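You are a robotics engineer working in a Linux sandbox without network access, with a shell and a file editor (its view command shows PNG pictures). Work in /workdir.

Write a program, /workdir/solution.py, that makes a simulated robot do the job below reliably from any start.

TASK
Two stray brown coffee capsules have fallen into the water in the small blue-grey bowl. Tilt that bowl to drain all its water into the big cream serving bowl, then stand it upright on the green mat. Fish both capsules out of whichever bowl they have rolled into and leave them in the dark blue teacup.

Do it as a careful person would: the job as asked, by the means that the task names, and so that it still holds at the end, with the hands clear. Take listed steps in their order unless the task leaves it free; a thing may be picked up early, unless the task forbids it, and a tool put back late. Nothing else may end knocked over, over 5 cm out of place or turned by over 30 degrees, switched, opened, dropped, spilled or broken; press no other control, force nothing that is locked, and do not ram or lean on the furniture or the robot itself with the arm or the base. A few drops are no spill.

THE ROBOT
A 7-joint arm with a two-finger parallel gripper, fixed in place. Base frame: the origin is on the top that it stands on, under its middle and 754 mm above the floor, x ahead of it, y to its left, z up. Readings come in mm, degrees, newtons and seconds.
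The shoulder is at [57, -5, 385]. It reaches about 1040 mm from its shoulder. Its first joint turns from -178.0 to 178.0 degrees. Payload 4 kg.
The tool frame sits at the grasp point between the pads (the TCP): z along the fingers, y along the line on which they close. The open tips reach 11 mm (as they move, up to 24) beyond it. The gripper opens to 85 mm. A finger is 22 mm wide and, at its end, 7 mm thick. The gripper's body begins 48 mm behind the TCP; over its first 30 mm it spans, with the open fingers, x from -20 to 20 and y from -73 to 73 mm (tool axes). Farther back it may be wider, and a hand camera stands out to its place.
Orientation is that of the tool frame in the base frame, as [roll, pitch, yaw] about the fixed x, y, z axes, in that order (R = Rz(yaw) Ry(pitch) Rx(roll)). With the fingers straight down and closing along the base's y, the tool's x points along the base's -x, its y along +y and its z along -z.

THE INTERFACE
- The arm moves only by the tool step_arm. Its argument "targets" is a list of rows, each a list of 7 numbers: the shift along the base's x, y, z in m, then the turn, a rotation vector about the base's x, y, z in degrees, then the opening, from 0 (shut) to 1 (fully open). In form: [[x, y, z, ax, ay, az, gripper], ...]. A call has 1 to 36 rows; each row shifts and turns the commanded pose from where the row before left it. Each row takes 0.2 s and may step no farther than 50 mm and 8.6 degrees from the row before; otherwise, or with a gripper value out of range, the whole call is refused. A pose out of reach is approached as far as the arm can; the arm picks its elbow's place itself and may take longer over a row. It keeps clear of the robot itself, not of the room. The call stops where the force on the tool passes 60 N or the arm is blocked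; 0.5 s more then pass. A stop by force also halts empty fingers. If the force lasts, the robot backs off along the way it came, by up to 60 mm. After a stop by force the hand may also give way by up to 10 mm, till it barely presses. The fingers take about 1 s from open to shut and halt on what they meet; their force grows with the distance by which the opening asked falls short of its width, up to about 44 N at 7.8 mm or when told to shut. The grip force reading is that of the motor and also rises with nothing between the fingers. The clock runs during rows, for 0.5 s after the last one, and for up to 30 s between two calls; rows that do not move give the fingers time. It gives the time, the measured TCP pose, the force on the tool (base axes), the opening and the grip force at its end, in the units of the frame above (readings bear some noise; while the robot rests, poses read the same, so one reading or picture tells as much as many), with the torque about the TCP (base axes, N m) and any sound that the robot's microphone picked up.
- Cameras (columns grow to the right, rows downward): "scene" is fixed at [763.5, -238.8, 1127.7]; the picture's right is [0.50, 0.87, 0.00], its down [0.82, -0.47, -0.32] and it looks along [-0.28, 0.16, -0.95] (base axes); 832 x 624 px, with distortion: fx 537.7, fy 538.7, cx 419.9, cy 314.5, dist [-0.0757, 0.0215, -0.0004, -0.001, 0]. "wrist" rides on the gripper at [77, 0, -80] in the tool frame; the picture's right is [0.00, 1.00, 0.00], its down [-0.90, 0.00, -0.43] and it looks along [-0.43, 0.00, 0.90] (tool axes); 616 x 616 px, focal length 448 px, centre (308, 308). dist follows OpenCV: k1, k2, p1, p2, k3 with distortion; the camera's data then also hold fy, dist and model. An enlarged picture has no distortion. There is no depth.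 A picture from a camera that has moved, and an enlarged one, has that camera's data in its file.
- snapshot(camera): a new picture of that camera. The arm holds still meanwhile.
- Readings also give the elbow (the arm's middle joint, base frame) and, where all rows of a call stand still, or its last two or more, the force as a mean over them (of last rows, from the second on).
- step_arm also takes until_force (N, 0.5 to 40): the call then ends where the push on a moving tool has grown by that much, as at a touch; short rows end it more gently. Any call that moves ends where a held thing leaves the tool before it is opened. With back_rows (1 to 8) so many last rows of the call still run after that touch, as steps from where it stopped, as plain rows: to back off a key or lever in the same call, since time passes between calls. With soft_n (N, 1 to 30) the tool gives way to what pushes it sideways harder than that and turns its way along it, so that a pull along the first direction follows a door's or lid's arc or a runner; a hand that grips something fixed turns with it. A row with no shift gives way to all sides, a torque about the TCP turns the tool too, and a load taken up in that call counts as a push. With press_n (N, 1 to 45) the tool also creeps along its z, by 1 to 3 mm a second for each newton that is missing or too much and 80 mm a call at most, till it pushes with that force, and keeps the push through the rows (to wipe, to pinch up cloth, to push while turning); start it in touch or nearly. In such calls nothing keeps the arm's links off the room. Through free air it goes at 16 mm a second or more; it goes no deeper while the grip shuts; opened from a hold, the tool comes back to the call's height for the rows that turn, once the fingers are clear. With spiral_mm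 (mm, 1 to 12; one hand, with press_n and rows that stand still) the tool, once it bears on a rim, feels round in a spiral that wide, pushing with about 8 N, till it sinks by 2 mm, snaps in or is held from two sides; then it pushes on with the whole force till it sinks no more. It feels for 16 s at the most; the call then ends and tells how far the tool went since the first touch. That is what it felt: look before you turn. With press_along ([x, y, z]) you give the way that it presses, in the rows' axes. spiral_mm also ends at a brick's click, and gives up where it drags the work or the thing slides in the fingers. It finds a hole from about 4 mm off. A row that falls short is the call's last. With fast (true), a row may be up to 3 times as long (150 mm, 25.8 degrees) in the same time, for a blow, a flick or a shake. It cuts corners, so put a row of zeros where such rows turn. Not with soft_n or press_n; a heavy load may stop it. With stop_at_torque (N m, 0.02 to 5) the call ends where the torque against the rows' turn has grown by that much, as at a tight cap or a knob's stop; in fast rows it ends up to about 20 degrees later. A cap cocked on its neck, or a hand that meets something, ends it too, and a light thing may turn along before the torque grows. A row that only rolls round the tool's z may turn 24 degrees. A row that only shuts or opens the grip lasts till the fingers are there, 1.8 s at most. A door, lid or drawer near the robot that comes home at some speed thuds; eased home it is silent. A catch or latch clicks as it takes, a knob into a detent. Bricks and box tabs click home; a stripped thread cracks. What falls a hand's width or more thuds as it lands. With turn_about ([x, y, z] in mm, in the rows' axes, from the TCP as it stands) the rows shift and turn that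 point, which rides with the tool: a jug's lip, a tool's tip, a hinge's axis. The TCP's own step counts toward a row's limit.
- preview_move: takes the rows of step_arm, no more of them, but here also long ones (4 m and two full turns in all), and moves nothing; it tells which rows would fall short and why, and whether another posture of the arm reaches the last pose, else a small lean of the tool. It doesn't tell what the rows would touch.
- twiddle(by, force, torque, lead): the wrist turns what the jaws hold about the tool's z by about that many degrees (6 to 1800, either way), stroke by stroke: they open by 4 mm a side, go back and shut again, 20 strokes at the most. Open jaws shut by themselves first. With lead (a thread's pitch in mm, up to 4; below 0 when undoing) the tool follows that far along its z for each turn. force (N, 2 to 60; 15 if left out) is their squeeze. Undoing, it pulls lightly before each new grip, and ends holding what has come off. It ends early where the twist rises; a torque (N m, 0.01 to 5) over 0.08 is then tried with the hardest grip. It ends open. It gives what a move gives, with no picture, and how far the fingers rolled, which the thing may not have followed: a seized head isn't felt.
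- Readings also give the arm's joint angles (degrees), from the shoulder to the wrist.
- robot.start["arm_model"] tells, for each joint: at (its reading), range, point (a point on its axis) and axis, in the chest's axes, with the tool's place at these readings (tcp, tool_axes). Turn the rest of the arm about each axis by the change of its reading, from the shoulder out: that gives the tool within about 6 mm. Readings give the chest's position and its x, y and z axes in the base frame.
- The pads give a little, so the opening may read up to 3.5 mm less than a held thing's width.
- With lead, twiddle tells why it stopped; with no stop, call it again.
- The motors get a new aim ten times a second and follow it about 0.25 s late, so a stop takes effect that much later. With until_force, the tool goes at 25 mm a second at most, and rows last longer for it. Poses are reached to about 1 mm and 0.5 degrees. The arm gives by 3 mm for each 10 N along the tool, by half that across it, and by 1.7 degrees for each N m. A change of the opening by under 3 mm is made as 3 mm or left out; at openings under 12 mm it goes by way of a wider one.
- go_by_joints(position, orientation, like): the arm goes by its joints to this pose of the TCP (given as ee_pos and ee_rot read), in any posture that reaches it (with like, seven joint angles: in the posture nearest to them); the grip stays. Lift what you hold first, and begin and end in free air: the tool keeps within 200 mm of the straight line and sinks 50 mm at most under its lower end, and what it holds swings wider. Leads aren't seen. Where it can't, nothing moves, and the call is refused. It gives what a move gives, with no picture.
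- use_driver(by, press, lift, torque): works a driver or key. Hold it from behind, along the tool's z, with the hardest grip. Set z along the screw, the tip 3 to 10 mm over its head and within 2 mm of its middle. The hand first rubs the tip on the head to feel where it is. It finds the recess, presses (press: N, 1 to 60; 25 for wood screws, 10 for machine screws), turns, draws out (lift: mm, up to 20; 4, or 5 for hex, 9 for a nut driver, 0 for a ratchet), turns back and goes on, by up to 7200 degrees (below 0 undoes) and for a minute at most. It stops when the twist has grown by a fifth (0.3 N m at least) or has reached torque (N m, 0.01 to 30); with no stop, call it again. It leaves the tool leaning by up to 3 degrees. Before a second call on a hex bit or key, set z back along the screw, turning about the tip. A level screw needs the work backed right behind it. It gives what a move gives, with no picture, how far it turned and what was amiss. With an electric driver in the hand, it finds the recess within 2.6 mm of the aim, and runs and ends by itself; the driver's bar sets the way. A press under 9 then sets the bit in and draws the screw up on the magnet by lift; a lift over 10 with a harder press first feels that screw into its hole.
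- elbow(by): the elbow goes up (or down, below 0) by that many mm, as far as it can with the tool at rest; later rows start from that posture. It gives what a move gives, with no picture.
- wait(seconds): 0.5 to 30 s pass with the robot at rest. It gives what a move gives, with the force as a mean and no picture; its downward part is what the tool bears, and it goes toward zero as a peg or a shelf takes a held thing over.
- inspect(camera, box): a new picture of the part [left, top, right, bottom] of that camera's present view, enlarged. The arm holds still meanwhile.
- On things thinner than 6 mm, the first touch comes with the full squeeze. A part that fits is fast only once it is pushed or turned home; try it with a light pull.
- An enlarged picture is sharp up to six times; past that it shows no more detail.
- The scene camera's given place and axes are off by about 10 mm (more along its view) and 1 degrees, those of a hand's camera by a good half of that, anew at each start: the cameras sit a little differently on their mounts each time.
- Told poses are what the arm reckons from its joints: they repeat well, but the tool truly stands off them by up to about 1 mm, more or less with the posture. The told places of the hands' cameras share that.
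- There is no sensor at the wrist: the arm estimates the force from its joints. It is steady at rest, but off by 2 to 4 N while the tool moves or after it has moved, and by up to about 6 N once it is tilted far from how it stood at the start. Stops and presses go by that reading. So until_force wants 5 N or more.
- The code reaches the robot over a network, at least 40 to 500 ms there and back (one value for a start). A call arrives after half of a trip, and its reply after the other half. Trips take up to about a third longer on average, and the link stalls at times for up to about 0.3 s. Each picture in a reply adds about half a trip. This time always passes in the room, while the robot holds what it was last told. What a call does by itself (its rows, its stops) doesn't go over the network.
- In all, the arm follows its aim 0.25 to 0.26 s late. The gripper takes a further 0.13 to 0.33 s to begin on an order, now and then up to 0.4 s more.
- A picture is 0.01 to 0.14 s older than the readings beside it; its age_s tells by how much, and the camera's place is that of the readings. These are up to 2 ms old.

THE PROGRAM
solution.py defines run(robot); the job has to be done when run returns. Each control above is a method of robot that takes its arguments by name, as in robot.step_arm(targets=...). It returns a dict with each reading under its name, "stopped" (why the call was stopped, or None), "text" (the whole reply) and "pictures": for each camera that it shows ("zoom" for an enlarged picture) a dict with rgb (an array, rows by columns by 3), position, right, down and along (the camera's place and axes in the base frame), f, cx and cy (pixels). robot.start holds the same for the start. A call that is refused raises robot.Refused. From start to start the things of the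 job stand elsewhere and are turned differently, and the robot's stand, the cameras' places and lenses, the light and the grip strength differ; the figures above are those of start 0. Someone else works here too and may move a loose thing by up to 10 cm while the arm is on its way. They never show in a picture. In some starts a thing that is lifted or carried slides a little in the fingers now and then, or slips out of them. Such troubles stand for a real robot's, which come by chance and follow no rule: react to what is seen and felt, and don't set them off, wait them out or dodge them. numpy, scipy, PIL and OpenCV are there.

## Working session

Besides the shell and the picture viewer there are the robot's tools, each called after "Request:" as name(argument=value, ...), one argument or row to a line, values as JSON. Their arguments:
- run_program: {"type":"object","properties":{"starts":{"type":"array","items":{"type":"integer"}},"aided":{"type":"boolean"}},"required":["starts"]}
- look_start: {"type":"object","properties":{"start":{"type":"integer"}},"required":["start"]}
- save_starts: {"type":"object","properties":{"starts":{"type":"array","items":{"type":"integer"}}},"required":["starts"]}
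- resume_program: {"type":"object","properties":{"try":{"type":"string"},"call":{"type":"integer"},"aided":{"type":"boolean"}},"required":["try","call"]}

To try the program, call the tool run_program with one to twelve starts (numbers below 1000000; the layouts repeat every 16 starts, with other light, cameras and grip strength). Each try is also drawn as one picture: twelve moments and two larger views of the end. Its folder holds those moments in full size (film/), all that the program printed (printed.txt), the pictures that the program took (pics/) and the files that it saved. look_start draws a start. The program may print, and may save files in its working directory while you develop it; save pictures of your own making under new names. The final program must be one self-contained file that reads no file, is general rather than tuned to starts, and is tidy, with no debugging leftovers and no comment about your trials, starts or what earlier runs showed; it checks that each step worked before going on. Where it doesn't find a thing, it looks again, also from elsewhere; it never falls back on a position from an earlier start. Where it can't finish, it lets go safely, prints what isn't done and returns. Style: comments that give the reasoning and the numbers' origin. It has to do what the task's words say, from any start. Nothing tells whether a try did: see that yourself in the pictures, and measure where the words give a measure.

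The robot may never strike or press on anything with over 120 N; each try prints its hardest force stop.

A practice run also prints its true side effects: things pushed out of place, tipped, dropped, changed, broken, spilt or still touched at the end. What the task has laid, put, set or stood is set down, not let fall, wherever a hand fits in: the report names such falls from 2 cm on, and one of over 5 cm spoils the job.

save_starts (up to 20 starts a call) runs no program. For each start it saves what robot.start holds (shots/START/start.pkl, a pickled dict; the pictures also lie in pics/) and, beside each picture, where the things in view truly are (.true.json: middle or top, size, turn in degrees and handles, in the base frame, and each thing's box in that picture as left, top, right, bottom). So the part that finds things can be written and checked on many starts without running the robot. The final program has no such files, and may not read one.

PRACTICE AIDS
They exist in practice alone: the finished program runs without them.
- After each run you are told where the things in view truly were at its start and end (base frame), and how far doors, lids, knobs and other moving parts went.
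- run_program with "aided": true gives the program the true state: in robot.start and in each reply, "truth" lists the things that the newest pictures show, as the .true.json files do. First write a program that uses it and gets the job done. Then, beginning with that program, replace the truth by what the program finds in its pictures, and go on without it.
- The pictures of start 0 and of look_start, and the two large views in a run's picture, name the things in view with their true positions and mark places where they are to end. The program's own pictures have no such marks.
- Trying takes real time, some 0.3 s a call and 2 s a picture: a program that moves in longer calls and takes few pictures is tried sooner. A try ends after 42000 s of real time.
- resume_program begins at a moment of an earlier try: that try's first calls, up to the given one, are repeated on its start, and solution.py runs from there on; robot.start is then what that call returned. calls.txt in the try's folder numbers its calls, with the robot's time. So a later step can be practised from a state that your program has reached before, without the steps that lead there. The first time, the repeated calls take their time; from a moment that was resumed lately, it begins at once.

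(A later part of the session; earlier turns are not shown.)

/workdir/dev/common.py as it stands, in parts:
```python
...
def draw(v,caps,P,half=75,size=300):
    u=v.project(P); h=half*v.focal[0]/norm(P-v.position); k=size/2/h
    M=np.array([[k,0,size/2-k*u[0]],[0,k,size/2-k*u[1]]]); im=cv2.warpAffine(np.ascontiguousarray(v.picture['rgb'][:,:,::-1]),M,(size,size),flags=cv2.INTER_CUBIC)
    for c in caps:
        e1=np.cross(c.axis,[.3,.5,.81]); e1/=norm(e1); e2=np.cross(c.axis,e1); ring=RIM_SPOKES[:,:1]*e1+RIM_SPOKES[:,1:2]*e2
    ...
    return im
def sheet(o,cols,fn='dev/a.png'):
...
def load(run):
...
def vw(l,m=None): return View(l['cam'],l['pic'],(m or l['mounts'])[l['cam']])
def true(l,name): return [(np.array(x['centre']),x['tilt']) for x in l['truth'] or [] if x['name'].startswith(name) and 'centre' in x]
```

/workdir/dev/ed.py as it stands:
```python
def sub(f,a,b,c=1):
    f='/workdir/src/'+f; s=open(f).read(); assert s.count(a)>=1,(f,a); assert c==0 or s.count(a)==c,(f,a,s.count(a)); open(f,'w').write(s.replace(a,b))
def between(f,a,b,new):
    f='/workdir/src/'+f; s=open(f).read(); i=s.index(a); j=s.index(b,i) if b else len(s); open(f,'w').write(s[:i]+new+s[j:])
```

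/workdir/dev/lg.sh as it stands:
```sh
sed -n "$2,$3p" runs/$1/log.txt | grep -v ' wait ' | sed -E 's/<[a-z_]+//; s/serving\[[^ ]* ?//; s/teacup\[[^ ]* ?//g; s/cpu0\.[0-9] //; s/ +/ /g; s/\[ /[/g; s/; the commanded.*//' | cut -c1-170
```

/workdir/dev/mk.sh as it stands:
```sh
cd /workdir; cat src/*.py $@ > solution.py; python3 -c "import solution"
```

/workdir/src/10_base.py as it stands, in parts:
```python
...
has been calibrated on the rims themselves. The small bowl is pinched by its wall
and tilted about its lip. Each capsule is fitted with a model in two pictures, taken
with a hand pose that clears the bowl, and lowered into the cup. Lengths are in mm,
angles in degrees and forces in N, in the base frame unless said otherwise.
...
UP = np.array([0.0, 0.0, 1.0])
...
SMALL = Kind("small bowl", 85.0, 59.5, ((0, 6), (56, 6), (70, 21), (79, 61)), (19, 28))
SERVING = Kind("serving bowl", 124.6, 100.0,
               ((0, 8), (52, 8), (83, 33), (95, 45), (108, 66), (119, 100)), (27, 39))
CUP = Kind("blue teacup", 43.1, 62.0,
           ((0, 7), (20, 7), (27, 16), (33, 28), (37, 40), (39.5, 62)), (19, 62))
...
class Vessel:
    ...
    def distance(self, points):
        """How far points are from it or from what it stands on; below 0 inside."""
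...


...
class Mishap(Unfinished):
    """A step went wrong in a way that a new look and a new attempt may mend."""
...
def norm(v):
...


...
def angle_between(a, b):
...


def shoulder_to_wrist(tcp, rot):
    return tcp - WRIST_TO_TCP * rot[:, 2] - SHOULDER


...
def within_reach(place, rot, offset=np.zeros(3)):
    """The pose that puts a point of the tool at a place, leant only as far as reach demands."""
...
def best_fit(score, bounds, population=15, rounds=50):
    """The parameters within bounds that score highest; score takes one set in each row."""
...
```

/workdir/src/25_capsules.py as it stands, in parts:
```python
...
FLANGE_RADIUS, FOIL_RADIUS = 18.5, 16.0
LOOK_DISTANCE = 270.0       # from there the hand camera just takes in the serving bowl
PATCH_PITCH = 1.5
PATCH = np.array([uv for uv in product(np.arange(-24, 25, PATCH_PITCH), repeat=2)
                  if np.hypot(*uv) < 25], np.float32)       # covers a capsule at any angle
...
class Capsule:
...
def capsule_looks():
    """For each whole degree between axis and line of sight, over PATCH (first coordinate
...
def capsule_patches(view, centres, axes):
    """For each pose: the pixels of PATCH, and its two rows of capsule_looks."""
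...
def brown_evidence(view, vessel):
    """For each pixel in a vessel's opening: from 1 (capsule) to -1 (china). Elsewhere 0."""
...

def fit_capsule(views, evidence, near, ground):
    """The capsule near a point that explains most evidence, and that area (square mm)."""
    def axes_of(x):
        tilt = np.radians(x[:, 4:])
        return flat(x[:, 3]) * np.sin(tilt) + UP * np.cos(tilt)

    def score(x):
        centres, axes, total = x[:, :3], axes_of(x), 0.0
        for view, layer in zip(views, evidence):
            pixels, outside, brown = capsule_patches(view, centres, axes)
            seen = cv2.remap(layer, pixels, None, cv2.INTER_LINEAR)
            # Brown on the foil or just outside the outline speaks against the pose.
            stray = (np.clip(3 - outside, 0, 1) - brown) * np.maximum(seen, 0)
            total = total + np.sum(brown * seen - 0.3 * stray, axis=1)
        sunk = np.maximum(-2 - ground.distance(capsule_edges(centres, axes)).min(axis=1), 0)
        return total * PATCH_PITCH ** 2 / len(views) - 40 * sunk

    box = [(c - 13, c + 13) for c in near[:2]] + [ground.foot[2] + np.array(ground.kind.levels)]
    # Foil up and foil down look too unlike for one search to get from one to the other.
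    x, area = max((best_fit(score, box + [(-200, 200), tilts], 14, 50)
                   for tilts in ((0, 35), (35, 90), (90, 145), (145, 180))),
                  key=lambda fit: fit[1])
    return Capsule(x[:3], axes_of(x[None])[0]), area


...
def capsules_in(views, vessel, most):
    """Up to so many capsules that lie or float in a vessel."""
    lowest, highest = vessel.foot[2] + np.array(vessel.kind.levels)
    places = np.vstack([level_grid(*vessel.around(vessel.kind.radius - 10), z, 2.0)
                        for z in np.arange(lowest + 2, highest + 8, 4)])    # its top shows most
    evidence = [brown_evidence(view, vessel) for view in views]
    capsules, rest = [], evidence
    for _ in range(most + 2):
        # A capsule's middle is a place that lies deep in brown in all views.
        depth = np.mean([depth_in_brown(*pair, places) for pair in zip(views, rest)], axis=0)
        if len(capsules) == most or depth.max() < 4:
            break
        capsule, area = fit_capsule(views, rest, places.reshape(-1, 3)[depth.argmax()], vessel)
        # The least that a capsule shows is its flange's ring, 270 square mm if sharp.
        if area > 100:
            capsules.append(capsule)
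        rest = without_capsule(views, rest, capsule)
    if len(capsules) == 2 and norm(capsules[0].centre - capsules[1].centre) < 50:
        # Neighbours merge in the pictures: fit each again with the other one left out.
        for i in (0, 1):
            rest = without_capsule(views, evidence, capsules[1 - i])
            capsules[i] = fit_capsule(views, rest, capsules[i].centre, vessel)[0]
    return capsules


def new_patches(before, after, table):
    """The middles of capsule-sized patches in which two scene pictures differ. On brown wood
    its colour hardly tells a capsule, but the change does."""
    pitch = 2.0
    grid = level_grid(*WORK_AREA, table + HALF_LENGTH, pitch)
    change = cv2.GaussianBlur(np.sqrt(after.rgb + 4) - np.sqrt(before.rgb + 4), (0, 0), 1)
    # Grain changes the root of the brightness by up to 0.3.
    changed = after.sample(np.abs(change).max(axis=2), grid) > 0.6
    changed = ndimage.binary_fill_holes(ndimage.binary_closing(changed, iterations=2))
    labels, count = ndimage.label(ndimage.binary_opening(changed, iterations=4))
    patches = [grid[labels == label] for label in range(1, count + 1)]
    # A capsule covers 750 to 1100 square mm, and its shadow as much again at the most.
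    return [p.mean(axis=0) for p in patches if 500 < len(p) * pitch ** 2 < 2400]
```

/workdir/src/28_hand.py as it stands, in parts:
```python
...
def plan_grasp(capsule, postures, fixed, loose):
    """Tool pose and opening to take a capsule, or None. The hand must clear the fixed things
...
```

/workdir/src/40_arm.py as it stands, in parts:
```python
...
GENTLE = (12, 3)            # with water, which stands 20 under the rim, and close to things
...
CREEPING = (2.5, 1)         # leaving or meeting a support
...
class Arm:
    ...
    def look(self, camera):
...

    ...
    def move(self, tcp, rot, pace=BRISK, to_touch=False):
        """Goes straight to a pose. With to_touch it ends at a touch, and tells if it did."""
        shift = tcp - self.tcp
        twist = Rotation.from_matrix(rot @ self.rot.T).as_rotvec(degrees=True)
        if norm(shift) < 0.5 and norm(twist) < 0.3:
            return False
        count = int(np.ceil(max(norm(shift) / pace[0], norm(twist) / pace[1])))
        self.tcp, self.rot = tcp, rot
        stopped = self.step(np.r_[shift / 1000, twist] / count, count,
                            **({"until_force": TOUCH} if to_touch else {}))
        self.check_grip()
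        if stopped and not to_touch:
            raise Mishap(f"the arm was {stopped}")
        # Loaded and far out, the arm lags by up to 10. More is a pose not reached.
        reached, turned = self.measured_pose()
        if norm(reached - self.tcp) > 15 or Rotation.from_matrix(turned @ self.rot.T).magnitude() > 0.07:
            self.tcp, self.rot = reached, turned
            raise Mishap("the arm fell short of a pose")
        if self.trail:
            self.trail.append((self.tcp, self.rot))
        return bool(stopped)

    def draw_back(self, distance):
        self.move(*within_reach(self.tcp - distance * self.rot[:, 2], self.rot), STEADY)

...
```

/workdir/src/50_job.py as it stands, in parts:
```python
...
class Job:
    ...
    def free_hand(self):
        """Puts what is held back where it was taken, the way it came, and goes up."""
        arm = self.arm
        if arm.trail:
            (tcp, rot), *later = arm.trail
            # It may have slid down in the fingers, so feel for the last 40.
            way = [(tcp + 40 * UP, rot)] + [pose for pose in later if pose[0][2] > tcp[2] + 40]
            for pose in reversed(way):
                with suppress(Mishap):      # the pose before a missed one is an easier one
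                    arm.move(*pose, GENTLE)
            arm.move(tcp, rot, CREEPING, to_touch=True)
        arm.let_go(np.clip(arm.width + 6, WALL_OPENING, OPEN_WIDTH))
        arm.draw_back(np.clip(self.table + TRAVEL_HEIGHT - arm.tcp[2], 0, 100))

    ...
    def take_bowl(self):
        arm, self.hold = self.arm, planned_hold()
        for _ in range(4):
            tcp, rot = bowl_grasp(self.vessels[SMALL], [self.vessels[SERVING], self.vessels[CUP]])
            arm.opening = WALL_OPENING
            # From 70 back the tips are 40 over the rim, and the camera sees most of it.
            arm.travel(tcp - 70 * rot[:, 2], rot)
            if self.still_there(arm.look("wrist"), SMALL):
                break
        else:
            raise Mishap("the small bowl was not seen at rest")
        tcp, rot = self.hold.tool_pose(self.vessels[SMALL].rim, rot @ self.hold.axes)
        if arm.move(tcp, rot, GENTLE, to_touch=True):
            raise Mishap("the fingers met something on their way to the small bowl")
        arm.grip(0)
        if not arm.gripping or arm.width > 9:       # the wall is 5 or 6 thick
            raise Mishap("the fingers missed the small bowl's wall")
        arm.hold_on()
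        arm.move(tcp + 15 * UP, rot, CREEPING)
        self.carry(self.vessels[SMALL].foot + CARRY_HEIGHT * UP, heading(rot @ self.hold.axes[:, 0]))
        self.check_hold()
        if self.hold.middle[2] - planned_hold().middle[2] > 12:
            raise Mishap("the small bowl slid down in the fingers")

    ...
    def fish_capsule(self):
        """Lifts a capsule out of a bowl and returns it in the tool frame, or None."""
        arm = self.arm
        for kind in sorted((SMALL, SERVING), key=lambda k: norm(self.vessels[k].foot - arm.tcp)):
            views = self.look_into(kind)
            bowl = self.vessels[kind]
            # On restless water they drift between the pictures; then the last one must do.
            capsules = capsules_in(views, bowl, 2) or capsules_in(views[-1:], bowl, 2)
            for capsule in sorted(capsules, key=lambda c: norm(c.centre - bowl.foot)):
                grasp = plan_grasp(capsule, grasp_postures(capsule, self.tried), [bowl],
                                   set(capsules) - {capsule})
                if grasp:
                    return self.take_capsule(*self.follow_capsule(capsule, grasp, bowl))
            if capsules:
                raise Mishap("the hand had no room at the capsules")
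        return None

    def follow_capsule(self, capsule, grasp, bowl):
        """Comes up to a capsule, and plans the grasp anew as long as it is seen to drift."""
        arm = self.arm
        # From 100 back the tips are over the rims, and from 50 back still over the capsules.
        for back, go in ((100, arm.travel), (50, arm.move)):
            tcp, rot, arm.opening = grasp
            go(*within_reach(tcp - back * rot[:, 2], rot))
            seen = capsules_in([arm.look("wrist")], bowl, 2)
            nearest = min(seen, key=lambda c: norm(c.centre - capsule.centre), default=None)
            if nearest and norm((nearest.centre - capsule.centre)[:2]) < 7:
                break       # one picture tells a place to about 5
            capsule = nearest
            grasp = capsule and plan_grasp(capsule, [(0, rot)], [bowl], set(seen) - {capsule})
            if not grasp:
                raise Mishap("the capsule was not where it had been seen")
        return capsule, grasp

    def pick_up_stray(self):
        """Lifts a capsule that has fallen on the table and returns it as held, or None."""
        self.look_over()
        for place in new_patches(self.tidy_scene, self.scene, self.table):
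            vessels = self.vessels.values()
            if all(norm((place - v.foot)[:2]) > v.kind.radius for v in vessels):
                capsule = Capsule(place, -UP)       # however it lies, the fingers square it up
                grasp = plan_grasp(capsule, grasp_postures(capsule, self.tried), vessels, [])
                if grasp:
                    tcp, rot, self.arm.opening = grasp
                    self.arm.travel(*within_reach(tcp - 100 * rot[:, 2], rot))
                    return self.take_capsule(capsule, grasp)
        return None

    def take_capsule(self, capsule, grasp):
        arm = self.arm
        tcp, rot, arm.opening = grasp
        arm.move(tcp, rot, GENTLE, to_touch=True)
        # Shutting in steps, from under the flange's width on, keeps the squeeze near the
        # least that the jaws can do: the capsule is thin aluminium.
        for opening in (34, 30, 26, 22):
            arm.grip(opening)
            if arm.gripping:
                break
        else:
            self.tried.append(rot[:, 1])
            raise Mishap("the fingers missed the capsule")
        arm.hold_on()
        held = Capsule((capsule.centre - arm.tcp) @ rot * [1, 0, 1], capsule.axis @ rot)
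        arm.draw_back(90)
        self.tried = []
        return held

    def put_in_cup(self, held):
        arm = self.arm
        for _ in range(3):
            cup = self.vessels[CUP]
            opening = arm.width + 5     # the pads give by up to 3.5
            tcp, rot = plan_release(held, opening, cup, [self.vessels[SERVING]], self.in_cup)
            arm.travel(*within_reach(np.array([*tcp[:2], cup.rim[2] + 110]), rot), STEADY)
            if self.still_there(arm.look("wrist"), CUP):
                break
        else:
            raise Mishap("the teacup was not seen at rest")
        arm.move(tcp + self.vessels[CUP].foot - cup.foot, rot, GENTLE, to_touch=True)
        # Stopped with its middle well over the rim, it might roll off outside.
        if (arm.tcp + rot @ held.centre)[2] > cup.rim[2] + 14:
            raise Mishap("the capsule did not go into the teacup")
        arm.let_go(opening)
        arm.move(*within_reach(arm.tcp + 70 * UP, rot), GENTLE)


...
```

```bash
cd /workdir && cat > dev/t11.py <<'E'
exec(open('dev/common.py').read())
import cProfile,pstats
L=load('013_start2'); l=L[26]; v=vw(l); ves=l['V'][SERVING]; capsule_looks()
pr=cProfile.Profile(); t0=time.process_time(); pr.enable(); C=capsules_in([v],ves,2); pr.disable(); print(time.process_time()-t0)
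pstats.Stats(pr).sort_stats('cumtime').print_stats(14)
t0=time.process_time(); g=plan_grasp(C[0],[(0,l['R'])],[ves],C[1:]); print(time.process_time()-t0)
E
python3 dev/t11.py | cut -c1-150
```

```text
0.8312671800000001
         244815 function calls (244797 primitive calls) in 0.845 seconds

   Ordered by: cumulative time
   List reduced from 262 to 14 due to restriction <14>

   ncalls  tottime  percall  cumtime  percall filename:lineno(function)
        1    0.000    0.000    0.845    0.845 <string>:510(capsules_in)
        2    0.000    0.000    0.707    0.353 <string>:475(fit_capsule)
     18/2    0.000    0.000    0.707    0.353 {built-in method builtins.max}
       10    0.000    0.000    0.707    0.071 <string>:494(<genexpr>)
        8    0.000    0.000    0.707    0.088 <string>:208(best_fit)
      358    0.000    0.000    0.663    0.002 {built-in method builtins.next}


0.01913237000000012
```

```bash
cd /workdir && cat > /tmp/e.py <<'E'
exec(open('/workdir/dev/ed.py').read())
f='25_capsules.py'
sub(f,'''PATCH_PITCH = 1.5
''','''# Ranges of the axis' angle from upright. Foil up and foil down look too unlike for one
# search to get from one to the other. It floats at 55 and lies at 65.
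ANY_TILT, ON_ITS_SIDE = ((0, 35), (35, 90), (90, 145), (145, 180)), ((50, 70),)
PATCH_PITCH = 1.5
''')
sub(f,'''def fit_capsule(views, evidence, near, ground):''','''def fit_capsule(views, evidence, near, vessel, span=13, tilts=ANY_TILT):''')
sub(f,"ground.distance(","vessel.distance(")
between(f,"    box = [(c - 13","    return Capsule(x[:3]",'''    box = [(c - span, c + span) for c in near[:2]] + [vessel.foot[2] + np.array(vessel.kind.levels)]
    x, area = max((best_fit(score, box + [(-200, 200), tilt], 14, 50) for tilt in tilts),
                  key=lambda fit: fit[1])
''')
sub(f,'''def new_patches(''','''def track_capsule(view, vessel, capsule):
    """The same capsule if the picture shows it there, else where it has drifted, or None."""
    evidence = brown_evidence(view, vessel)
    pixels, _, brown = capsule_patches(view, capsule.centre[None], capsule.axis[None])
    # Shifted by a fifth of its width, 5 or 6, it gives a mean evidence of 0.6.
    if np.sum(brown * cv2.remap(evidence, pixels, None, cv2.INTER_LINEAR)) > 0.6 * brown.sum():
        return capsule
    if angle_between(capsule.axis, UP) < 35:
        found, area = fit_capsule([view], [evidence], capsule.centre, vessel, 25)
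    else:       # the quick search, for it drifts on meanwhile
        found, area = fit_capsule([view], [evidence], capsule.centre, vessel, 35, ON_ITS_SIDE)
    return found if area > LEAST_BROWN else None


def new_patches(''')
sub(f,'''        # The least that a capsule shows is its flange's ring, 270 square mm if sharp.
        if area > 100:''','''        if area > LEAST_BROWN:''')
sub(f,'''LOOK_DISTANCE = 270.0''','''LEAST_BROWN = 100.0         # square mm; foil up it shows only a ring, 270 if sharp
LOOK_DISTANCE = 270.0''')
f='50_job.py'
between(f,"    def follow_capsule(","    def pick_up_stray(",'''    def follow_capsule(self, capsule, grasp, bowl):
        """Brings the fingers round a capsule, and mends the grasp wherever it has drifted."""
        arm = self.arm
        # From 100 back the tips are over the rims, and from 45 back still over the capsules.
        # The last look, with the fingers down, leaves it the least time to drift on.
        for back, go in ((100, arm.travel), (45, arm.move), (0, arm.feel)):
            tcp, rot, arm.opening = grasp
            go(*within_reach(tcp - back * rot[:, 2], rot))
            seen = track_capsule(arm.look("wrist"), bowl, capsule)
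            if seen is not capsule:
                capsule, grasp = seen, seen and plan_grasp(seen, [(0, rot)], [bowl], [])
            if not grasp:
                raise Mishap("the capsule drifted away")
        return capsule, grasp

''')
sub(f,"arm.move(tcp, rot, CREEPING, to_touch=True)","arm.feel(tcp, rot, CREEPING)")
sub(f,"arm.move(tcp, rot, GENTLE, to_touch=True)","arm.feel(tcp, rot)",2)
sub(f,"arm.move(tcp + self.vessels[CUP].foot - cup.foot, rot, GENTLE, to_touch=True)","arm.feel(tcp + self.vessels[CUP].foot - cup.foot, rot)")
f='40_arm.py'
sub(f,'''    def draw_back(''','''    def feel(self, tcp, rot, pace=GENTLE):
        return self.move(tcp, rot, pace, to_touch=True)

    def draw_back(''')
sub(f,'''        if norm(reached - self.tcp) > 15 or Rotation.from_matrix(turned @ self.rot.T).magnitude() > 0.07:
''','''        if norm(reached - self.tcp) > 15 or norm(twist_between(self.rot, turned)) > 4:
''')
sub(f,"twist = Rotation.from_matrix(rot @ self.rot.T).as_rotvec(degrees=True)","twist = twist_between(self.rot, rot)")
f='10_base.py'
sub(f,'''def shoulder_to_wrist(''','''def twist_between(start, end):
    return Rotation.from_matrix(end @ start.T).as_rotvec(degrees=True)


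def shoulder_to_wrist(''')
sub(f,"in two pictures, taken\nwith","in three pictures, taken\nwith")
E
python3 /tmp/e.py; cat > dev/t12.py <<'E'
exec(open('dev/common.py').read())
L=load('013_start2'); o=[]
for i in (26,34):
    l=L[i]; v=vw(l); ves=l['V'][SERVING]
    C=capsules_in([vw(x) for x in L[i-3:i]],ves,2)
    for c in C:
        t0=time.process_time(); t=track_capsule(v,ves,c); print(i,c.centre,c.axis,t and (t.centre,t.axis),true(l,'coffee'),time.process_time()-t0)
        o.append(draw(v,[t] if t else [],c.centre))
sheet(o,4)
E
python3 dev/t12.py
```

```text
26 [950.1 -47.9  18.8] [-0.7  0.7 -0. ] (array([946.2, -67.2,  18.8]), array([0.6, 0.7, 0.3])) [(array([948., -64.,  23.]), 55), (array([ 895., -112.,   23.]), 56)] 0.12354548000000021
34 [ 870.5 -107.5   22.5] [ 0.1 -0.9  0.5] (array([866.7, -95.8,  20.4]), array([-0.2, -0.9,  0.5])) [(array([886., -52.,  23.]), 56), (array([867., -97.,  23.]), 54)] 0.12001989000000002
34 [926.3 -43.2  30.7] [0.5 0.7 0.5] (array([891.4, -61.4,  18.8]), array([ 0.7, -0.5,  0.5])) [(array([886., -52.,  23.]), 56), (array([867., -97.,  23.]), 54)] 0.12301828000000015
```

```bash
cd /workdir && cat > /tmp/e.py <<'E'
exec(open('/workdir/dev/ed.py').read())
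f='50_job.py'
sub(f,"self.take_capsule(*self.follow_capsule(capsule, grasp, bowl))","self.take_capsule(self.follow_capsule(capsule, grasp, bowl))")
sub(f,'''        """Brings the fingers round a capsule, and mends the grasp wherever it has drifted."""''','''        """Brings the fingers round a capsule, wherever it drifts, and returns it as last seen."""''')
sub(f,'''            if seen is not capsule:
                capsule, grasp = seen, seen and plan_grasp(seen, [(0, rot)], [bowl], [])
            if not grasp:
                raise Mishap("the capsule drifted away")
        return capsule, grasp
''','''            drifted = seen is not capsule
            if drifted:
                capsule, grasp = seen, seen and plan_grasp(seen, [(0, rot)], [bowl], [])
            if not grasp:
                raise Mishap("the capsule drifted away")
        if drifted:
            arm.feel(grasp[0], rot)
        return capsule
''')
sub(f,'''                    return self.take_capsule(capsule, grasp)
''','''                    self.arm.feel(tcp, rot)
                    return self.take_capsule(capsule)
''')
sub(f,'''    def take_capsule(self, capsule, grasp):
        arm = self.arm
        tcp, rot, arm.opening = grasp
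        arm.feel(tcp, rot)
''','''    def take_capsule(self, capsule):
        """Lifts the capsule that is between the fingers, and returns it in the tool frame."""
        arm, rot = self.arm, self.arm.rot
''')
E
python3 /tmp/e.py; sh dev/mk.sh dev/hook.py
```

```text
(no output)
```

Request:
run_program(
  starts=[0,7,11,12],
  aided=true,
)

```text
start 0: the program ran to its end; ended at 285 s after 167 calls; force stops 0; side effects: none; picture: runs/014_start0/film.png
truly, at the start (base frame, mm): washing-up bowl middle [447.0, -84.0, 26.0], turned -6.0 degrees; serving bowl middle [853.0, -130.0, 46.0], turned -2.0 degrees; table mat top [339.0, 179.0, 2.0], turned -6.0 degrees; coffee capsule middle [467.0, -86.0, 28.0], turned -28.0 degrees; teacup middle [820.0, 91.0, 27.0], turned 107.0 degrees; coffee capsule middle [427.0, -82.0, 28.0], turned -25.0 degrees
truly, at the end (base frame, mm): washing-up bowl middle [340.0, 181.0, 32.0], turned -98.0 degrees; serving bowl middle [853.0, -130.0, 46.0], turned -2.0 degrees; table mat top [339.0, 179.0, 2.0], turned -6.0 degrees; coffee capsule middle [826.0, 72.0, 18.0], turned -65.0 degrees; teacup middle [820.0, 91.0, 27.0], turned 107.0 degrees; coffee capsule middle [811.0, 92.0, 33.0], turned 169.0 degrees
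truly, parts that move: clip jar clasp turns from 0 (shut) to 140 (open) degrees: 0 at the start, 0 to 0 on the way, 0 at the end; clip jar lid turns from 0 (shut) to 215 (open) degrees: -0 at the start, -0 to -0 on the way, -0 at the end
While putting both capsules into the teacup: it slipped out of the fingers.

start 7: the program ran to its end; ended at 285 s after 145 calls; force stops 0; side effects: none; picture: runs/014_start7/film.png
truly, at the start (base frame, mm): washing-up bowl middle [448.0, -63.0, 27.0], turned -7.0 degrees; serving bowl middle [791.0, -121.0, 47.0], turned -179.0 degrees; table mat top [343.0, 201.0, 3.0], turned -7.0 degrees; coffee capsule middle [467.0, -66.0, 32.0], turned -29.0 degrees; teacup middle [842.0, 111.0, 28.0], turned 81.0 degrees; coffee capsule middle [427.0, -61.0, 32.0], turned -28.0 degrees; wine glass middle [274.0, 380.0, 76.0], turned -7.0 degrees; clip jar clasp middle [409.0, 372.0, 61.0], turned to 0.0 degrees (shut 0.0, open 140.0); clip jar lid middle [414.0, 420.0, 63.0], turned to -0.0 degrees (shut 0.0, open 215.0)
truly, at the end (base frame, mm): washing-up bowl middle [344.0, 199.0, 33.0], turned -94.0 degrees; serving bowl middle [791.0, -121.0, 47.0], turned -179.0 degrees; table mat top [343.0, 201.0, 3.0], turned -7.0 degrees; coffee capsule middle [855.0, 101.0, 35.0], turned -72.0 degrees; teacup middle [842.0, 111.0, 28.0], turned 81.0 degrees; coffee capsule middle [831.0, 98.0, 19.0], turned -87.0 degrees
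truly, parts that move: clip jar clasp turns from 0 (shut) to 140 (open) degrees: 0 at the start, 0 to 0 on the way, 0 at the end; clip jar lid turns from 0 (shut) to 215 (open) degrees: -0 at the start, -0 to -0 on the way, -0 at the end

start 11: the program ran to its end; ended at 617 s after 382 calls; force stops 0; side effects: none; picture: runs/014_start11/film.png
truly, at the start (base frame, mm): washing-up bowl middle [420.0, -21.0, 25.0], turned -1.0 degrees; serving bowl middle [690.0, -16.0, 44.0], turned -1.0 degrees; table mat top [290.0, 231.0, 0.0], turned -1.0 degrees; coffee capsule middle [440.0, -22.0, 28.0], turned -24.0 degrees; teacup middle [777.0, 182.0, 25.0], turned -160.0 degrees; coffee capsule middle [400.0, -21.0, 28.0], turned -15.0 degrees; wine glass middle [203.0, 403.0, 73.0], turned -1.0 degrees; clip jar clasp middle [338.0, 408.0, 58.0], turned to 0.0 degrees (shut 0.0, open 140.0); wine glass middle [214.0, 498.0, 73.0], turned -1.0 degrees; clip jar lid middle [339.0, 456.0, 60.0], turned to -0.0 degrees (shut 0.0, open 215.0); clip jar middle [339.0, 456.0, 23.0], turned 89.0 degrees; water jug middle [509.0, 462.0, 99.0], turned -11.0 degrees; table mat middle [290.0, 231.0, -3.0], turned -1.0 degrees; teacup middle [496.0, 308.0, 25.0], turned -31.0 degrees; candle snuffer middle [122.0, 286.0, 16.0], turned 87.0 degrees
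truly, at the end (base frame, mm): washing-up bowl middle [291.0, 232.0, 31.0], turned -85.0 degrees; serving bowl middle [690.0, -16.0, 44.0], turned -1.0 degrees; table mat top [290.0, 231.0, 0.0], turned -1.0 degrees; coffee capsule middle [645.0, 22.0, 29.0], turned -8.0 degrees; teacup middle [777.0, 182.0, 25.0], turned -160.0 degrees; coffee capsule middle [788.0, 183.0, 17.0], turned -76.0 degrees; teaspoon middle [639.0, 195.0, 1.0], turned 93.0 degrees; teaspoon middle [594.0, 196.0, 1.0], turned 89.0 degrees; redcurrant middle [505.0, 152.0, 3.0], turned -161.0 degrees; blueberry middle [518.0, 172.0, 4.0], turned -1.0 degrees; blueberry middle [481.0, 152.0, 4.0], turned 159.0 degrees; blueberry middle [494.0, 173.0, 4.0], turned -121.0 degrees; berry dish middle [494.0, 173.0, 5.0], turned -1.0 degrees; redcurrant middle [506.0, 193.0, 3.0], turned 39.0 degrees; sugar bowl lid middle [766.0, 318.0, 70.0], turned -1.0 degrees; redcurrant middle [470.0, 173.0, 3.0], turned 119.0 degrees
truly, parts that move: clip jar clasp turns from 0 (shut) to 140 (open) degrees: 0 at the start, 0 to 0 on the way, 0 at the end; clip jar lid turns from 0 (shut) to 215 (open) degrees: -0 at the start, -0 to -0 on the way, -0 at the end
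While putting both capsules into the teacup: the capsule drifted away.
While putting both capsules into the teacup: the capsule drifted away.
While putting both capsules into the teacup: the capsule drifted away.
While putting both capsules into the teacup: the capsule drifted away.
While putting both capsules into the teacup: the capsule drifted away.
While putting both capsules into the teacup: the capsule drifted away.
While putting both capsules into the teacup: the capsule drifted away.
While putting both capsules into the teacup: the capsule drifted away.
While putting both capsules into the teacup: the capsule drifted away.
While putting both capsules into the teacup: the capsule drifted away.
While putting both capsules into the teacup: the capsule drifted away.
While putting both capsules into the teacup: the capsule drifted away.
While putting both capsules into the teacup: the capsule drifted away.
While putting both capsules into the teacup: the capsule drifted away.
Stopped, as too many attempts failed. Not done: putting both capsules into the teacup.

start 12: the program ran to its end; ended at 328 s after 187 calls; force stops 0; side effects: none; picture: runs/014_start12/film.png
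truly, at the start (base frame, mm): washing-up bowl middle [441.0, -2.0, 21.0], turned 1.0 degrees; serving bowl middle [735.0, -8.0, 40.0], turned 81.0 degrees; table mat top [302.0, 246.0, -4.0], turned 1.0 degrees; coffee capsule middle [461.0, -2.0, 23.0], turned -22.0 degrees; teacup middle [742.0, 234.0, 21.0], turned -89.0 degrees; coffee capsule middle [421.0, -2.0, 23.0], turned -18.0 degrees
truly, at the end (base frame, mm): washing-up bowl middle [303.0, 247.0, 27.0], turned -85.0 degrees; serving bowl middle [735.0, -8.0, 40.0], turned 81.0 degrees; table mat top [302.0, 246.0, -4.0], turned 1.0 degrees; coffee capsule middle [745.0, 237.0, 13.0], turned -94.0 degrees; teacup middle [742.0, 234.0, 21.0], turned -89.0 degrees; coffee capsule middle [724.0, 252.0, 27.0], turned -124.0 degrees
truly, parts that move: clip jar clasp turns from 0 (shut) to 140 (open) degrees: 0 at the start, 0 to 0 on the way, 0 at the end; clip jar lid turns from 0 (shut) to 215 (open) degrees: -0 at the start, -0 to -0 on the way, -0 at the end
While putting both capsules into the teacup: the teacup was not seen at rest.
```

```bash
cd /workdir; sh dev/lg.sh 014_start11 60 140 | sed -E 's/washing\[[^ ]* ?//; s/ q\[.*\]//'
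```

```text
60 stand_bowl step 1 t118 [367.7 236.1 47.2] [166 2 -85] F[1. -0.4 1.2] ask34 w34.0 f0.0 
61 stand_bowl step 4 t120 [391.8 236.4 144.1] [166 2 -85] F[0.7 1.3 -1.8] ask34 w34.0 f0.0 
62 overviews step 1 t121 [392.6 235.8 180.3] [166 2 -85] F[0.2 2.2 -0.7] ask34 w34.0 f0.0 
63 overviews step 16 t125 [401.4 -331.1 384.9] [-180 1 -44] F[0. -0.5 2.2] ask34 w34.0 f0.0 
64 overviews go_b t127 [401.7 -329.8 384.6] [-180 0 -44] F[-1.1 0.9 0.8] ask-1 w34.0 f0.1 
65 overviews PIC#19 scene coffee [645,22,29]/67 coffee [720,4,29]/63
66 look_into cpu1.8 step 12 t133 [696.8 -37.1 237.1] [180 0 -72] F[0. 0.4 1.8] ask85 w85.2 f0.0 
68 look_into PIC#20 wrist coffee [645,22,29]/67 coffee [720,4,29]/63
69 look_into step 11 t138 [710.8 -17.1 236.5] [180 0 -2] F[-0.6 0.4 1.1] ask85 w85.2 f0.0 
71 look_into PIC#21 wrist coffee [645,22,29]/67 coffee [720,4,29]/63
72 look_into step 11 t143 [698. 2.2 236.1] [-180 0 68] F[0.6 0. 2.5] ask85 w85.2 f0.1 
74 look_into PIC#22 wrist coffee [645,22,29]/67 coffee [720,4,29]/63
75 follow_capsule cpu2.2 step 2 t148 [722.3 7.8 180.6] [180 0 66] F[0.5 1.5 0.5] ask62 w62.4 f0.1 
76 follow_capsule step 1 t149 [722. 7.8 141.2] [180 0 66] F[0.1 0.4 1.6] ask62 w62.4 f0.1 
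77 follow_capsule PIC#23 wrist coffee [645,22,29]/67 coffee [720,4,29]/63
78 follow_capsule step 2 t151 [722.2 7.5 87.5] [180 0 66] F[1.1 0.6 0.6] ask62 w62.4 f0.1 
79 follow_capsule PIC#24 wrist coffee [645,22,29]/67 coffee [720,4,29]/63
80 follow_capsule step 4 t154 [721.4 7.7 41.7] [180 0 66] F[0.8 0.3 1.7] ask62 w62.4 f0.1 
81 follow_capsule PIC#25 wrist coffee [645,22,29]/67 coffee [720,4,29]/63
82 take_capsule step 1 t156 [721.5 7.8 42.1] [180 0 66] F[0.9 0.3 1.8] ask34 w34.4 f0.0 
83 take_capsule step 1 t157 [721.5 7.8 42.1] [180 0 66] F[0.8 0.3 1.8] ask30 w30.4 f0.0 
84 take_capsule step 1 t159 [721.5 7.8 42.1] [180 0 66] F[0.9 0.3 1.8] ask26 w30.4 f15.0 
85 take_capsule step 4 t160 [721.6 7.5 132.3] [180 0 66] F[1.6 -0.7 1.7] ask26 w30.4 f15.3 
86 put_in_cup step 2 t162 [722.1 7. 180.8] [180 0 66] F[-0.3 0.8 1.3] ask26 w30.4 f14.9 
87 put_in_cup step 11 t165 [788.9 186.7 181.2] [180 -10 14] F[1.1 0.2 2.5] ask26 w30.4 f14.9 
88 put_in_cup step 1 t166 [789.2 186.4 167.6] [180 -8 14] F[-0.3 0.6 1.8] ask26 w30.4 f14.8 
89 put_in_cup PIC#26 wrist coffee [645,22,29]/67 coffee [787,185,153]/75
90 put_in_cup step 11 t174 [787.5 185.5 40.9] [180 -8 14] F[1.1 0.8 1.7] ask26 w30.4 f14.4 
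91 put_in_cup step 1 t175 [787.4 186. 40.9] [180 -8 14] F[0.8 0.6 1.5] ask35 w36.0 f0.0 
92 put_in_cup step 6 t177 [787.2 185.3 111.2] [180 -8 14] F[1.4 1.3 1.8] ask35 w36.0 f0.0 
93 look_into step 2 t178 [787.6 185.5 180.3] [180 -10 14] F[1.9 -0.8 1.5] ask85 w85.2 f0.0 
94 look_into step 10 t181 [765.2 199.2 197. ] [172 -3 84] F[1. 0.8 2.5] ask85 w85.2 f0.0 
96 look_into PIC#27 wrist coffee [645,22,29]/67 coffee [788,183,17]/78
97 look_into step 10 t186 [782.9 184.3 199.2] [180 -8 14] F[0.4 0.3 1.6] ask85 w85.2 f0.0 
99 look_into PIC#28 wrist coffee [645,22,29]/67 coffee [788,183,17]/78
100 look_into step 10 t190 [774.1 162.8 197.1] [-172 -3 -56] F[1.8 0.5 2. ] ask85 w85.2 f0.0 
102 look_into PIC#29 wrist coffee [645,22,29]/67 coffee [788,183,17]/78
103 look_into cpu1.3 step 6 t195 [696.4 -35.3 236.2] [180 0 -72] F[0.8 -0.2 1.6] ask85 w85.2 f0.0 
105 look_into PIC#30 wrist coffee [645,22,29]/67 coffee [788,183,17]/78
106 look_into step 10 t200 [710.3 -16.8 237.1] [-180 0 -2] F[-0.1 -0.6 0.7] ask85 w85.2 f0.0 
108 look_into PIC#31 wrist coffee [645,22,29]/67 coffee [788,183,17]/78
109 look_into step 10 t205 [697.2 2.3 236.3] [180 0 68] F[0.7 0.9 1.5] ask85 w85.2 f0.1 
111 look_into PIC#32 wrist coffee [645,22,29]/67 coffee [788,183,17]/78
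112 follow_capsule cpu2.8 step 2 t210 [688.7 8. 182.3] [-166 1 68] F[0.8 1.9 0.9] ask62 w62.0 f0.0 
113 follow_capsule step 2 t211 [688.2 8.2 137.1] [-164 2 68] F[1.4 1.2 3.3] ask62 w62.0 f0.1 
114 follow_capsule PIC#33 wrist coffee [645,22,29]/67 coffee [788,183,17]/78
115 follow_capsule step 2 t212 [668.7 11.9 86.9] [-161 3 68] F[0.2 1.2 1.9] ask62 w62.0 f0.1 
116 follow_capsule PIC#34 wrist coffee [645,22,29]/67 coffee [788,183,17]/78
117 follow_capsule step 4 t216 [652.6 15.4 45.8] [-159 4 68] F[0.3 1.2 1.4] ask62 w62.0 f0.0 
118 follow_capsule PIC#35 wrist coffee [645,22,29]/67 coffee [788,183,17]/78
119 free_hand step 1 t217 [653. 15.2 46. ] [-159 4 68] F[-0.2 1.3 1.9] ask68 w68.0 f0.0 
120 free_hand step 4 t219 [688.6 8.1 139.8] [-165 2 68] F[0.4 0.8 1.3] ask68 w68.0 f0.1 
121 look_into step 2 t220 [688.9 7.3 181.5] [-166 0 68] F[1.5 0.2 0.9] ask85 w85.2 f0.1 
122 look_into step 2 t221 [696.9 1.9 236.8] [180 0 68] F[0.4 1.6 0.9] ask85 w85.2 f0.1 
124 look_into PIC#36 wrist coffee [645,22,29]/67 coffee [788,183,17]/78
125 look_into step 11 t226 [710.6 -18.3 237.4] [180 0 -1] F[0.8 1.2 2.4] ask85 w85.2 f0.1 
127 look_into PIC#37 wrist coffee [645,22,29]/67 coffee [788,183,17]/78
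128 look_into step 11 t230 [695.8 -36.8 237.5] [180 0 -72] F[0.1 0.1 1.4] ask85 w85.2 f0.1 
130 look_into PIC#38 wrist coffee [645,22,29]/67 coffee [788,183,17]/78
131 follow_capsule cpu2.4 step 11 t237 [692.5 -15.3 209. ] [180 0 -1] F[1.8 -0.1 1.8] ask62 w62.0 f0.1 
132 follow_capsule step 11 t240 [689.9 7.4 181.7] [-166 0 68] F[1.6 -0.1 1.6] ask62 w62.0 f0.1 
133 follow_capsule step 2 t241 [689.2 8.1 138.7] [-164 2 68] F[0.8 1.2 0. ] ask62 w62.0 f0.1 
134 follow_capsule PIC#39 wrist coffee [645,22,29]/67 coffee [788,183,17]/78
135 follow_capsule step 2 t243 [669.3 10.5 88.1] [-161 3 68] F[0.7 1.8 2.3] ask62 w62.0 f0.0 
136 follow_capsule PIC#40 wrist coffee [645,22,29]/67 coffee [788,183,17]/78
137 follow_capsule step 4 t246 [653.6 14.8 46.7] [-159 4 68] F[0.8 1.8 2.4] ask62 w62.0 f0.3 
138 follow_capsule PIC#41 wrist coffee [645,22,29]/67 coffee [788,183,17]/78
139 free_hand step 1 t247 [653.4 15. 46.6] [-159 4 68] F[0.3 1.5 2.3] ask68 w68.0 f0.0 
140 free_hand step 4 t249 [689.2 8. 139.8] [-164 2 68] F[-0.5 0.9 0.3] ask68 w68.0 f0.0 
```

```bash
cd /workdir && cat > dev/t13.py <<'E'
# replays follow_capsule on logged pictures
exec(open('dev/common.py').read())
def share(view,ves,c):
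    pixels,_,brown=capsule_patches(view,c.centre[None],c.axis[None])
    return np.sum(brown*cv2.remap(brown_evidence(view,ves),pixels,None,cv2.INTER_LINEAR))/brown.sum()
o=[]
for run in [r.split('/')[1] for p in sys.argv[2:] for r in sorted(glob.glob(f'runs/{p}*/log.pkl'))]:
    L=load(run)
    for i,l in enumerate(L[:int(sys.argv[1])]):
        if l['name'].startswith('follow'):
            ves=min((l['V'][SMALL],l['V'][SERVING]),key=lambda x:norm(x.foot-l['p']))
            if L[i-1]['name'].startswith('look_into'):
                V=[vw(x) for x in L[i-3:i]]; C=capsules_in(V,ves,2) or capsules_in(V[-1:],ves,2); c=min(C,key=lambda c:norm(c.centre-l['p']-110*l['R'][:,2]))
                print(run,i,'fit',c.centre,c.axis)
            v=vw(l); s=share(v,ves,c); t=track_capsule(v,ves,c); tr=min(true(l,'coffee'),key=lambda x:norm(x[0]-c.centre))
            g=t and t is not c and plan_grasp(t,[(0,l['R'])],[ves],[])
            print('    ',i,round(float(s),2),'same' if t is c else t and (t.centre,t.axis,bool(g)),tr)
            o.append(draw(v,[t] if t else [],c.centre,45,200)); c=t or c
sheet(o,6)
E
python3 dev/t13.py 48 014
```

```text
014_start0 23 fit [ 816.9 -122.1   27.3] [0.6 0.7 0.4]
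     23 0.66 same (array([ 818., -122.,   29.]), 65)
     24 0.53 (array([ 816.3, -122.6,   27.7]), array([0.7, 0.7, 0.4]), True) (array([ 818., -122.,   29.]), 65)
     25 0.32 (array([ 816.8, -121.7,   29.6]), array([0.6, 0.7, 0.4]), True) (array([ 818., -122.,   29.]), 65)
014_start0 29 fit [ 835.8 -113.6   27. ] [0.7 0.6 0.4]
     29 0.68 same (array([ 837., -114.,   29.]), 65)
     30 0.56 (array([ 835.4, -114.1,   28.3]), array([0.7, 0.6, 0.4]), True) (array([ 837., -114.,   29.]), 65)
     31 0.52 (array([ 835.8, -113.7,   29.3]), array([0.7, 0.6, 0.4]), True) (array([ 837., -114.,   29.]), 65)
014_start0 39 fit [ 902.4 -112.9   27.5] [-0.2 -0.9  0.4]
     39 0.62 same (array([ 902., -115.,   29.]), 65)
     40 0.46 (array([ 901.9, -112.8,   28. ]), array([-0.3, -0.9,  0.4]), True) (array([ 902., -115.,   29.]), 65)
     41 0.26 (array([ 901.8, -113.8,   29.1]), array([-0.3, -0.8,  0.5]), True) (array([ 902., -115.,   29.]), 65)
014_start11 23 fit [720.7   4.8  28.5] [-0.4 -0.8  0.4]
     23 0.99 same (array([720.,   4.,  29.]), 63)
     24 0.88 same (array([720.,   4.,  29.]), 63)
     25 0.73 same (array([720.,   4.,  29.]), 63)
014_start11 33 fit [644.   21.2  27.5] [0.5 0.8 0.4]
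     33 0.68 same (array([645.,  22.,  29.]), 67)
     34 0.39 (array([644. ,  21. ,  28.2]), array([0.6, 0.7, 0.4]), True) (array([645.,  22.,  29.]), 67)
     35 0.02 None (array([645.,  22.,  29.]), 67)
014_start11 39 fit [643.9  21.3  27.7] [0.5 0.8 0.4]
     39 0.68 same (array([645.,  22.,  29.]), 67)
     40 0.47 (array([643.6,  21.1,  27.8]), array([0.5, 0.7, 0.4]), True) (array([645.,  22.,  29.]), 67)
     41 -0.06 None (array([645.,  22.,  29.]), 67)
014_start11 45 fit [644.1  21.3  27.8] [0.5 0.8 0.4]
     45 0.68 same (array([645.,  22.,  29.]), 67)
     46 0.43 (array([643.7,  20.8,  27.9]), array([0.5, 0.7, 0.4]), True) (array([645.,  22.,  29.]), 67)
     47 -0.05 None (array([645.,  22.,  29.]), 67)
014_start12 23 fit [749.8 -25.3  21.4] [ 0.9 -0.1  0.4]
     23 0.72 same (array([750., -25.,  23.]), 65)
     24 0.49 (array([714.8, -35.9,  27.6]), array([-0.8, -0.3,  0.5]), True) (array([750., -25.,  23.]), 65)
     25 0.79 same (array([711., -35.,  24.]), 120)
014_start12 33 fit [750.  -25.2  21.4] [ 0.9 -0.1  0.4]
     33 0.68 same (array([750., -25.,  23.]), 65)
     34 0.52 (array([750.3, -25.2,  23.7]), array([ 0.9, -0.1,  0.4]), True) (array([750., -25.,  23.]), 65)
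     35 0.38 (array([750.1, -25.1,  23.3]), array([ 0.9, -0.1,  0.4]), True) (array([750., -25.,  23.]), 65)
014_start12 42 fit [754.2 -28.   21.3] [ 0.9 -0.   0.4]
     42 0.7 same (array([754., -28.,  23.]), 65)
     43 0.45 (array([754. , -28.1,  23.1]), array([ 0.9, -0. ,  0.4]), True) (array([754., -28.,  23.]), 65)
     44 0.35 (array([755.1, -28.6,  25.2]), array([ 0.9, -0. ,  0.4]), True) (array([754., -28.,  23.]), 65)
014_start7 23 fit [752.2 -83.9  29.7] [ 0.2 -0.9 -0.5]
     23 0.79 same (array([753., -84.,  32.]), 117)
     24 0.86 same (array([753., -84.,  32.]), 117)
     25 0.72 same (array([753., -84.,  32.]), 117)
014_start7 33 fit [ 845.8 -143.1   30.7] [0.3 0.9 0.4]
     33 0.7 same (array([ 846., -142.,   32.]), 67)
     34 0.59 (array([ 846. , -144. ,   30.8]), array([0.3, 0.9, 0.4]), True) (array([ 846., -142.,   32.]), 67)
     35 0.4 (array([ 845.3, -143.1,   32.3]), array([0.3, 0.9, 0.4]), True) (array([ 846., -142.,   32.]), 67)
```

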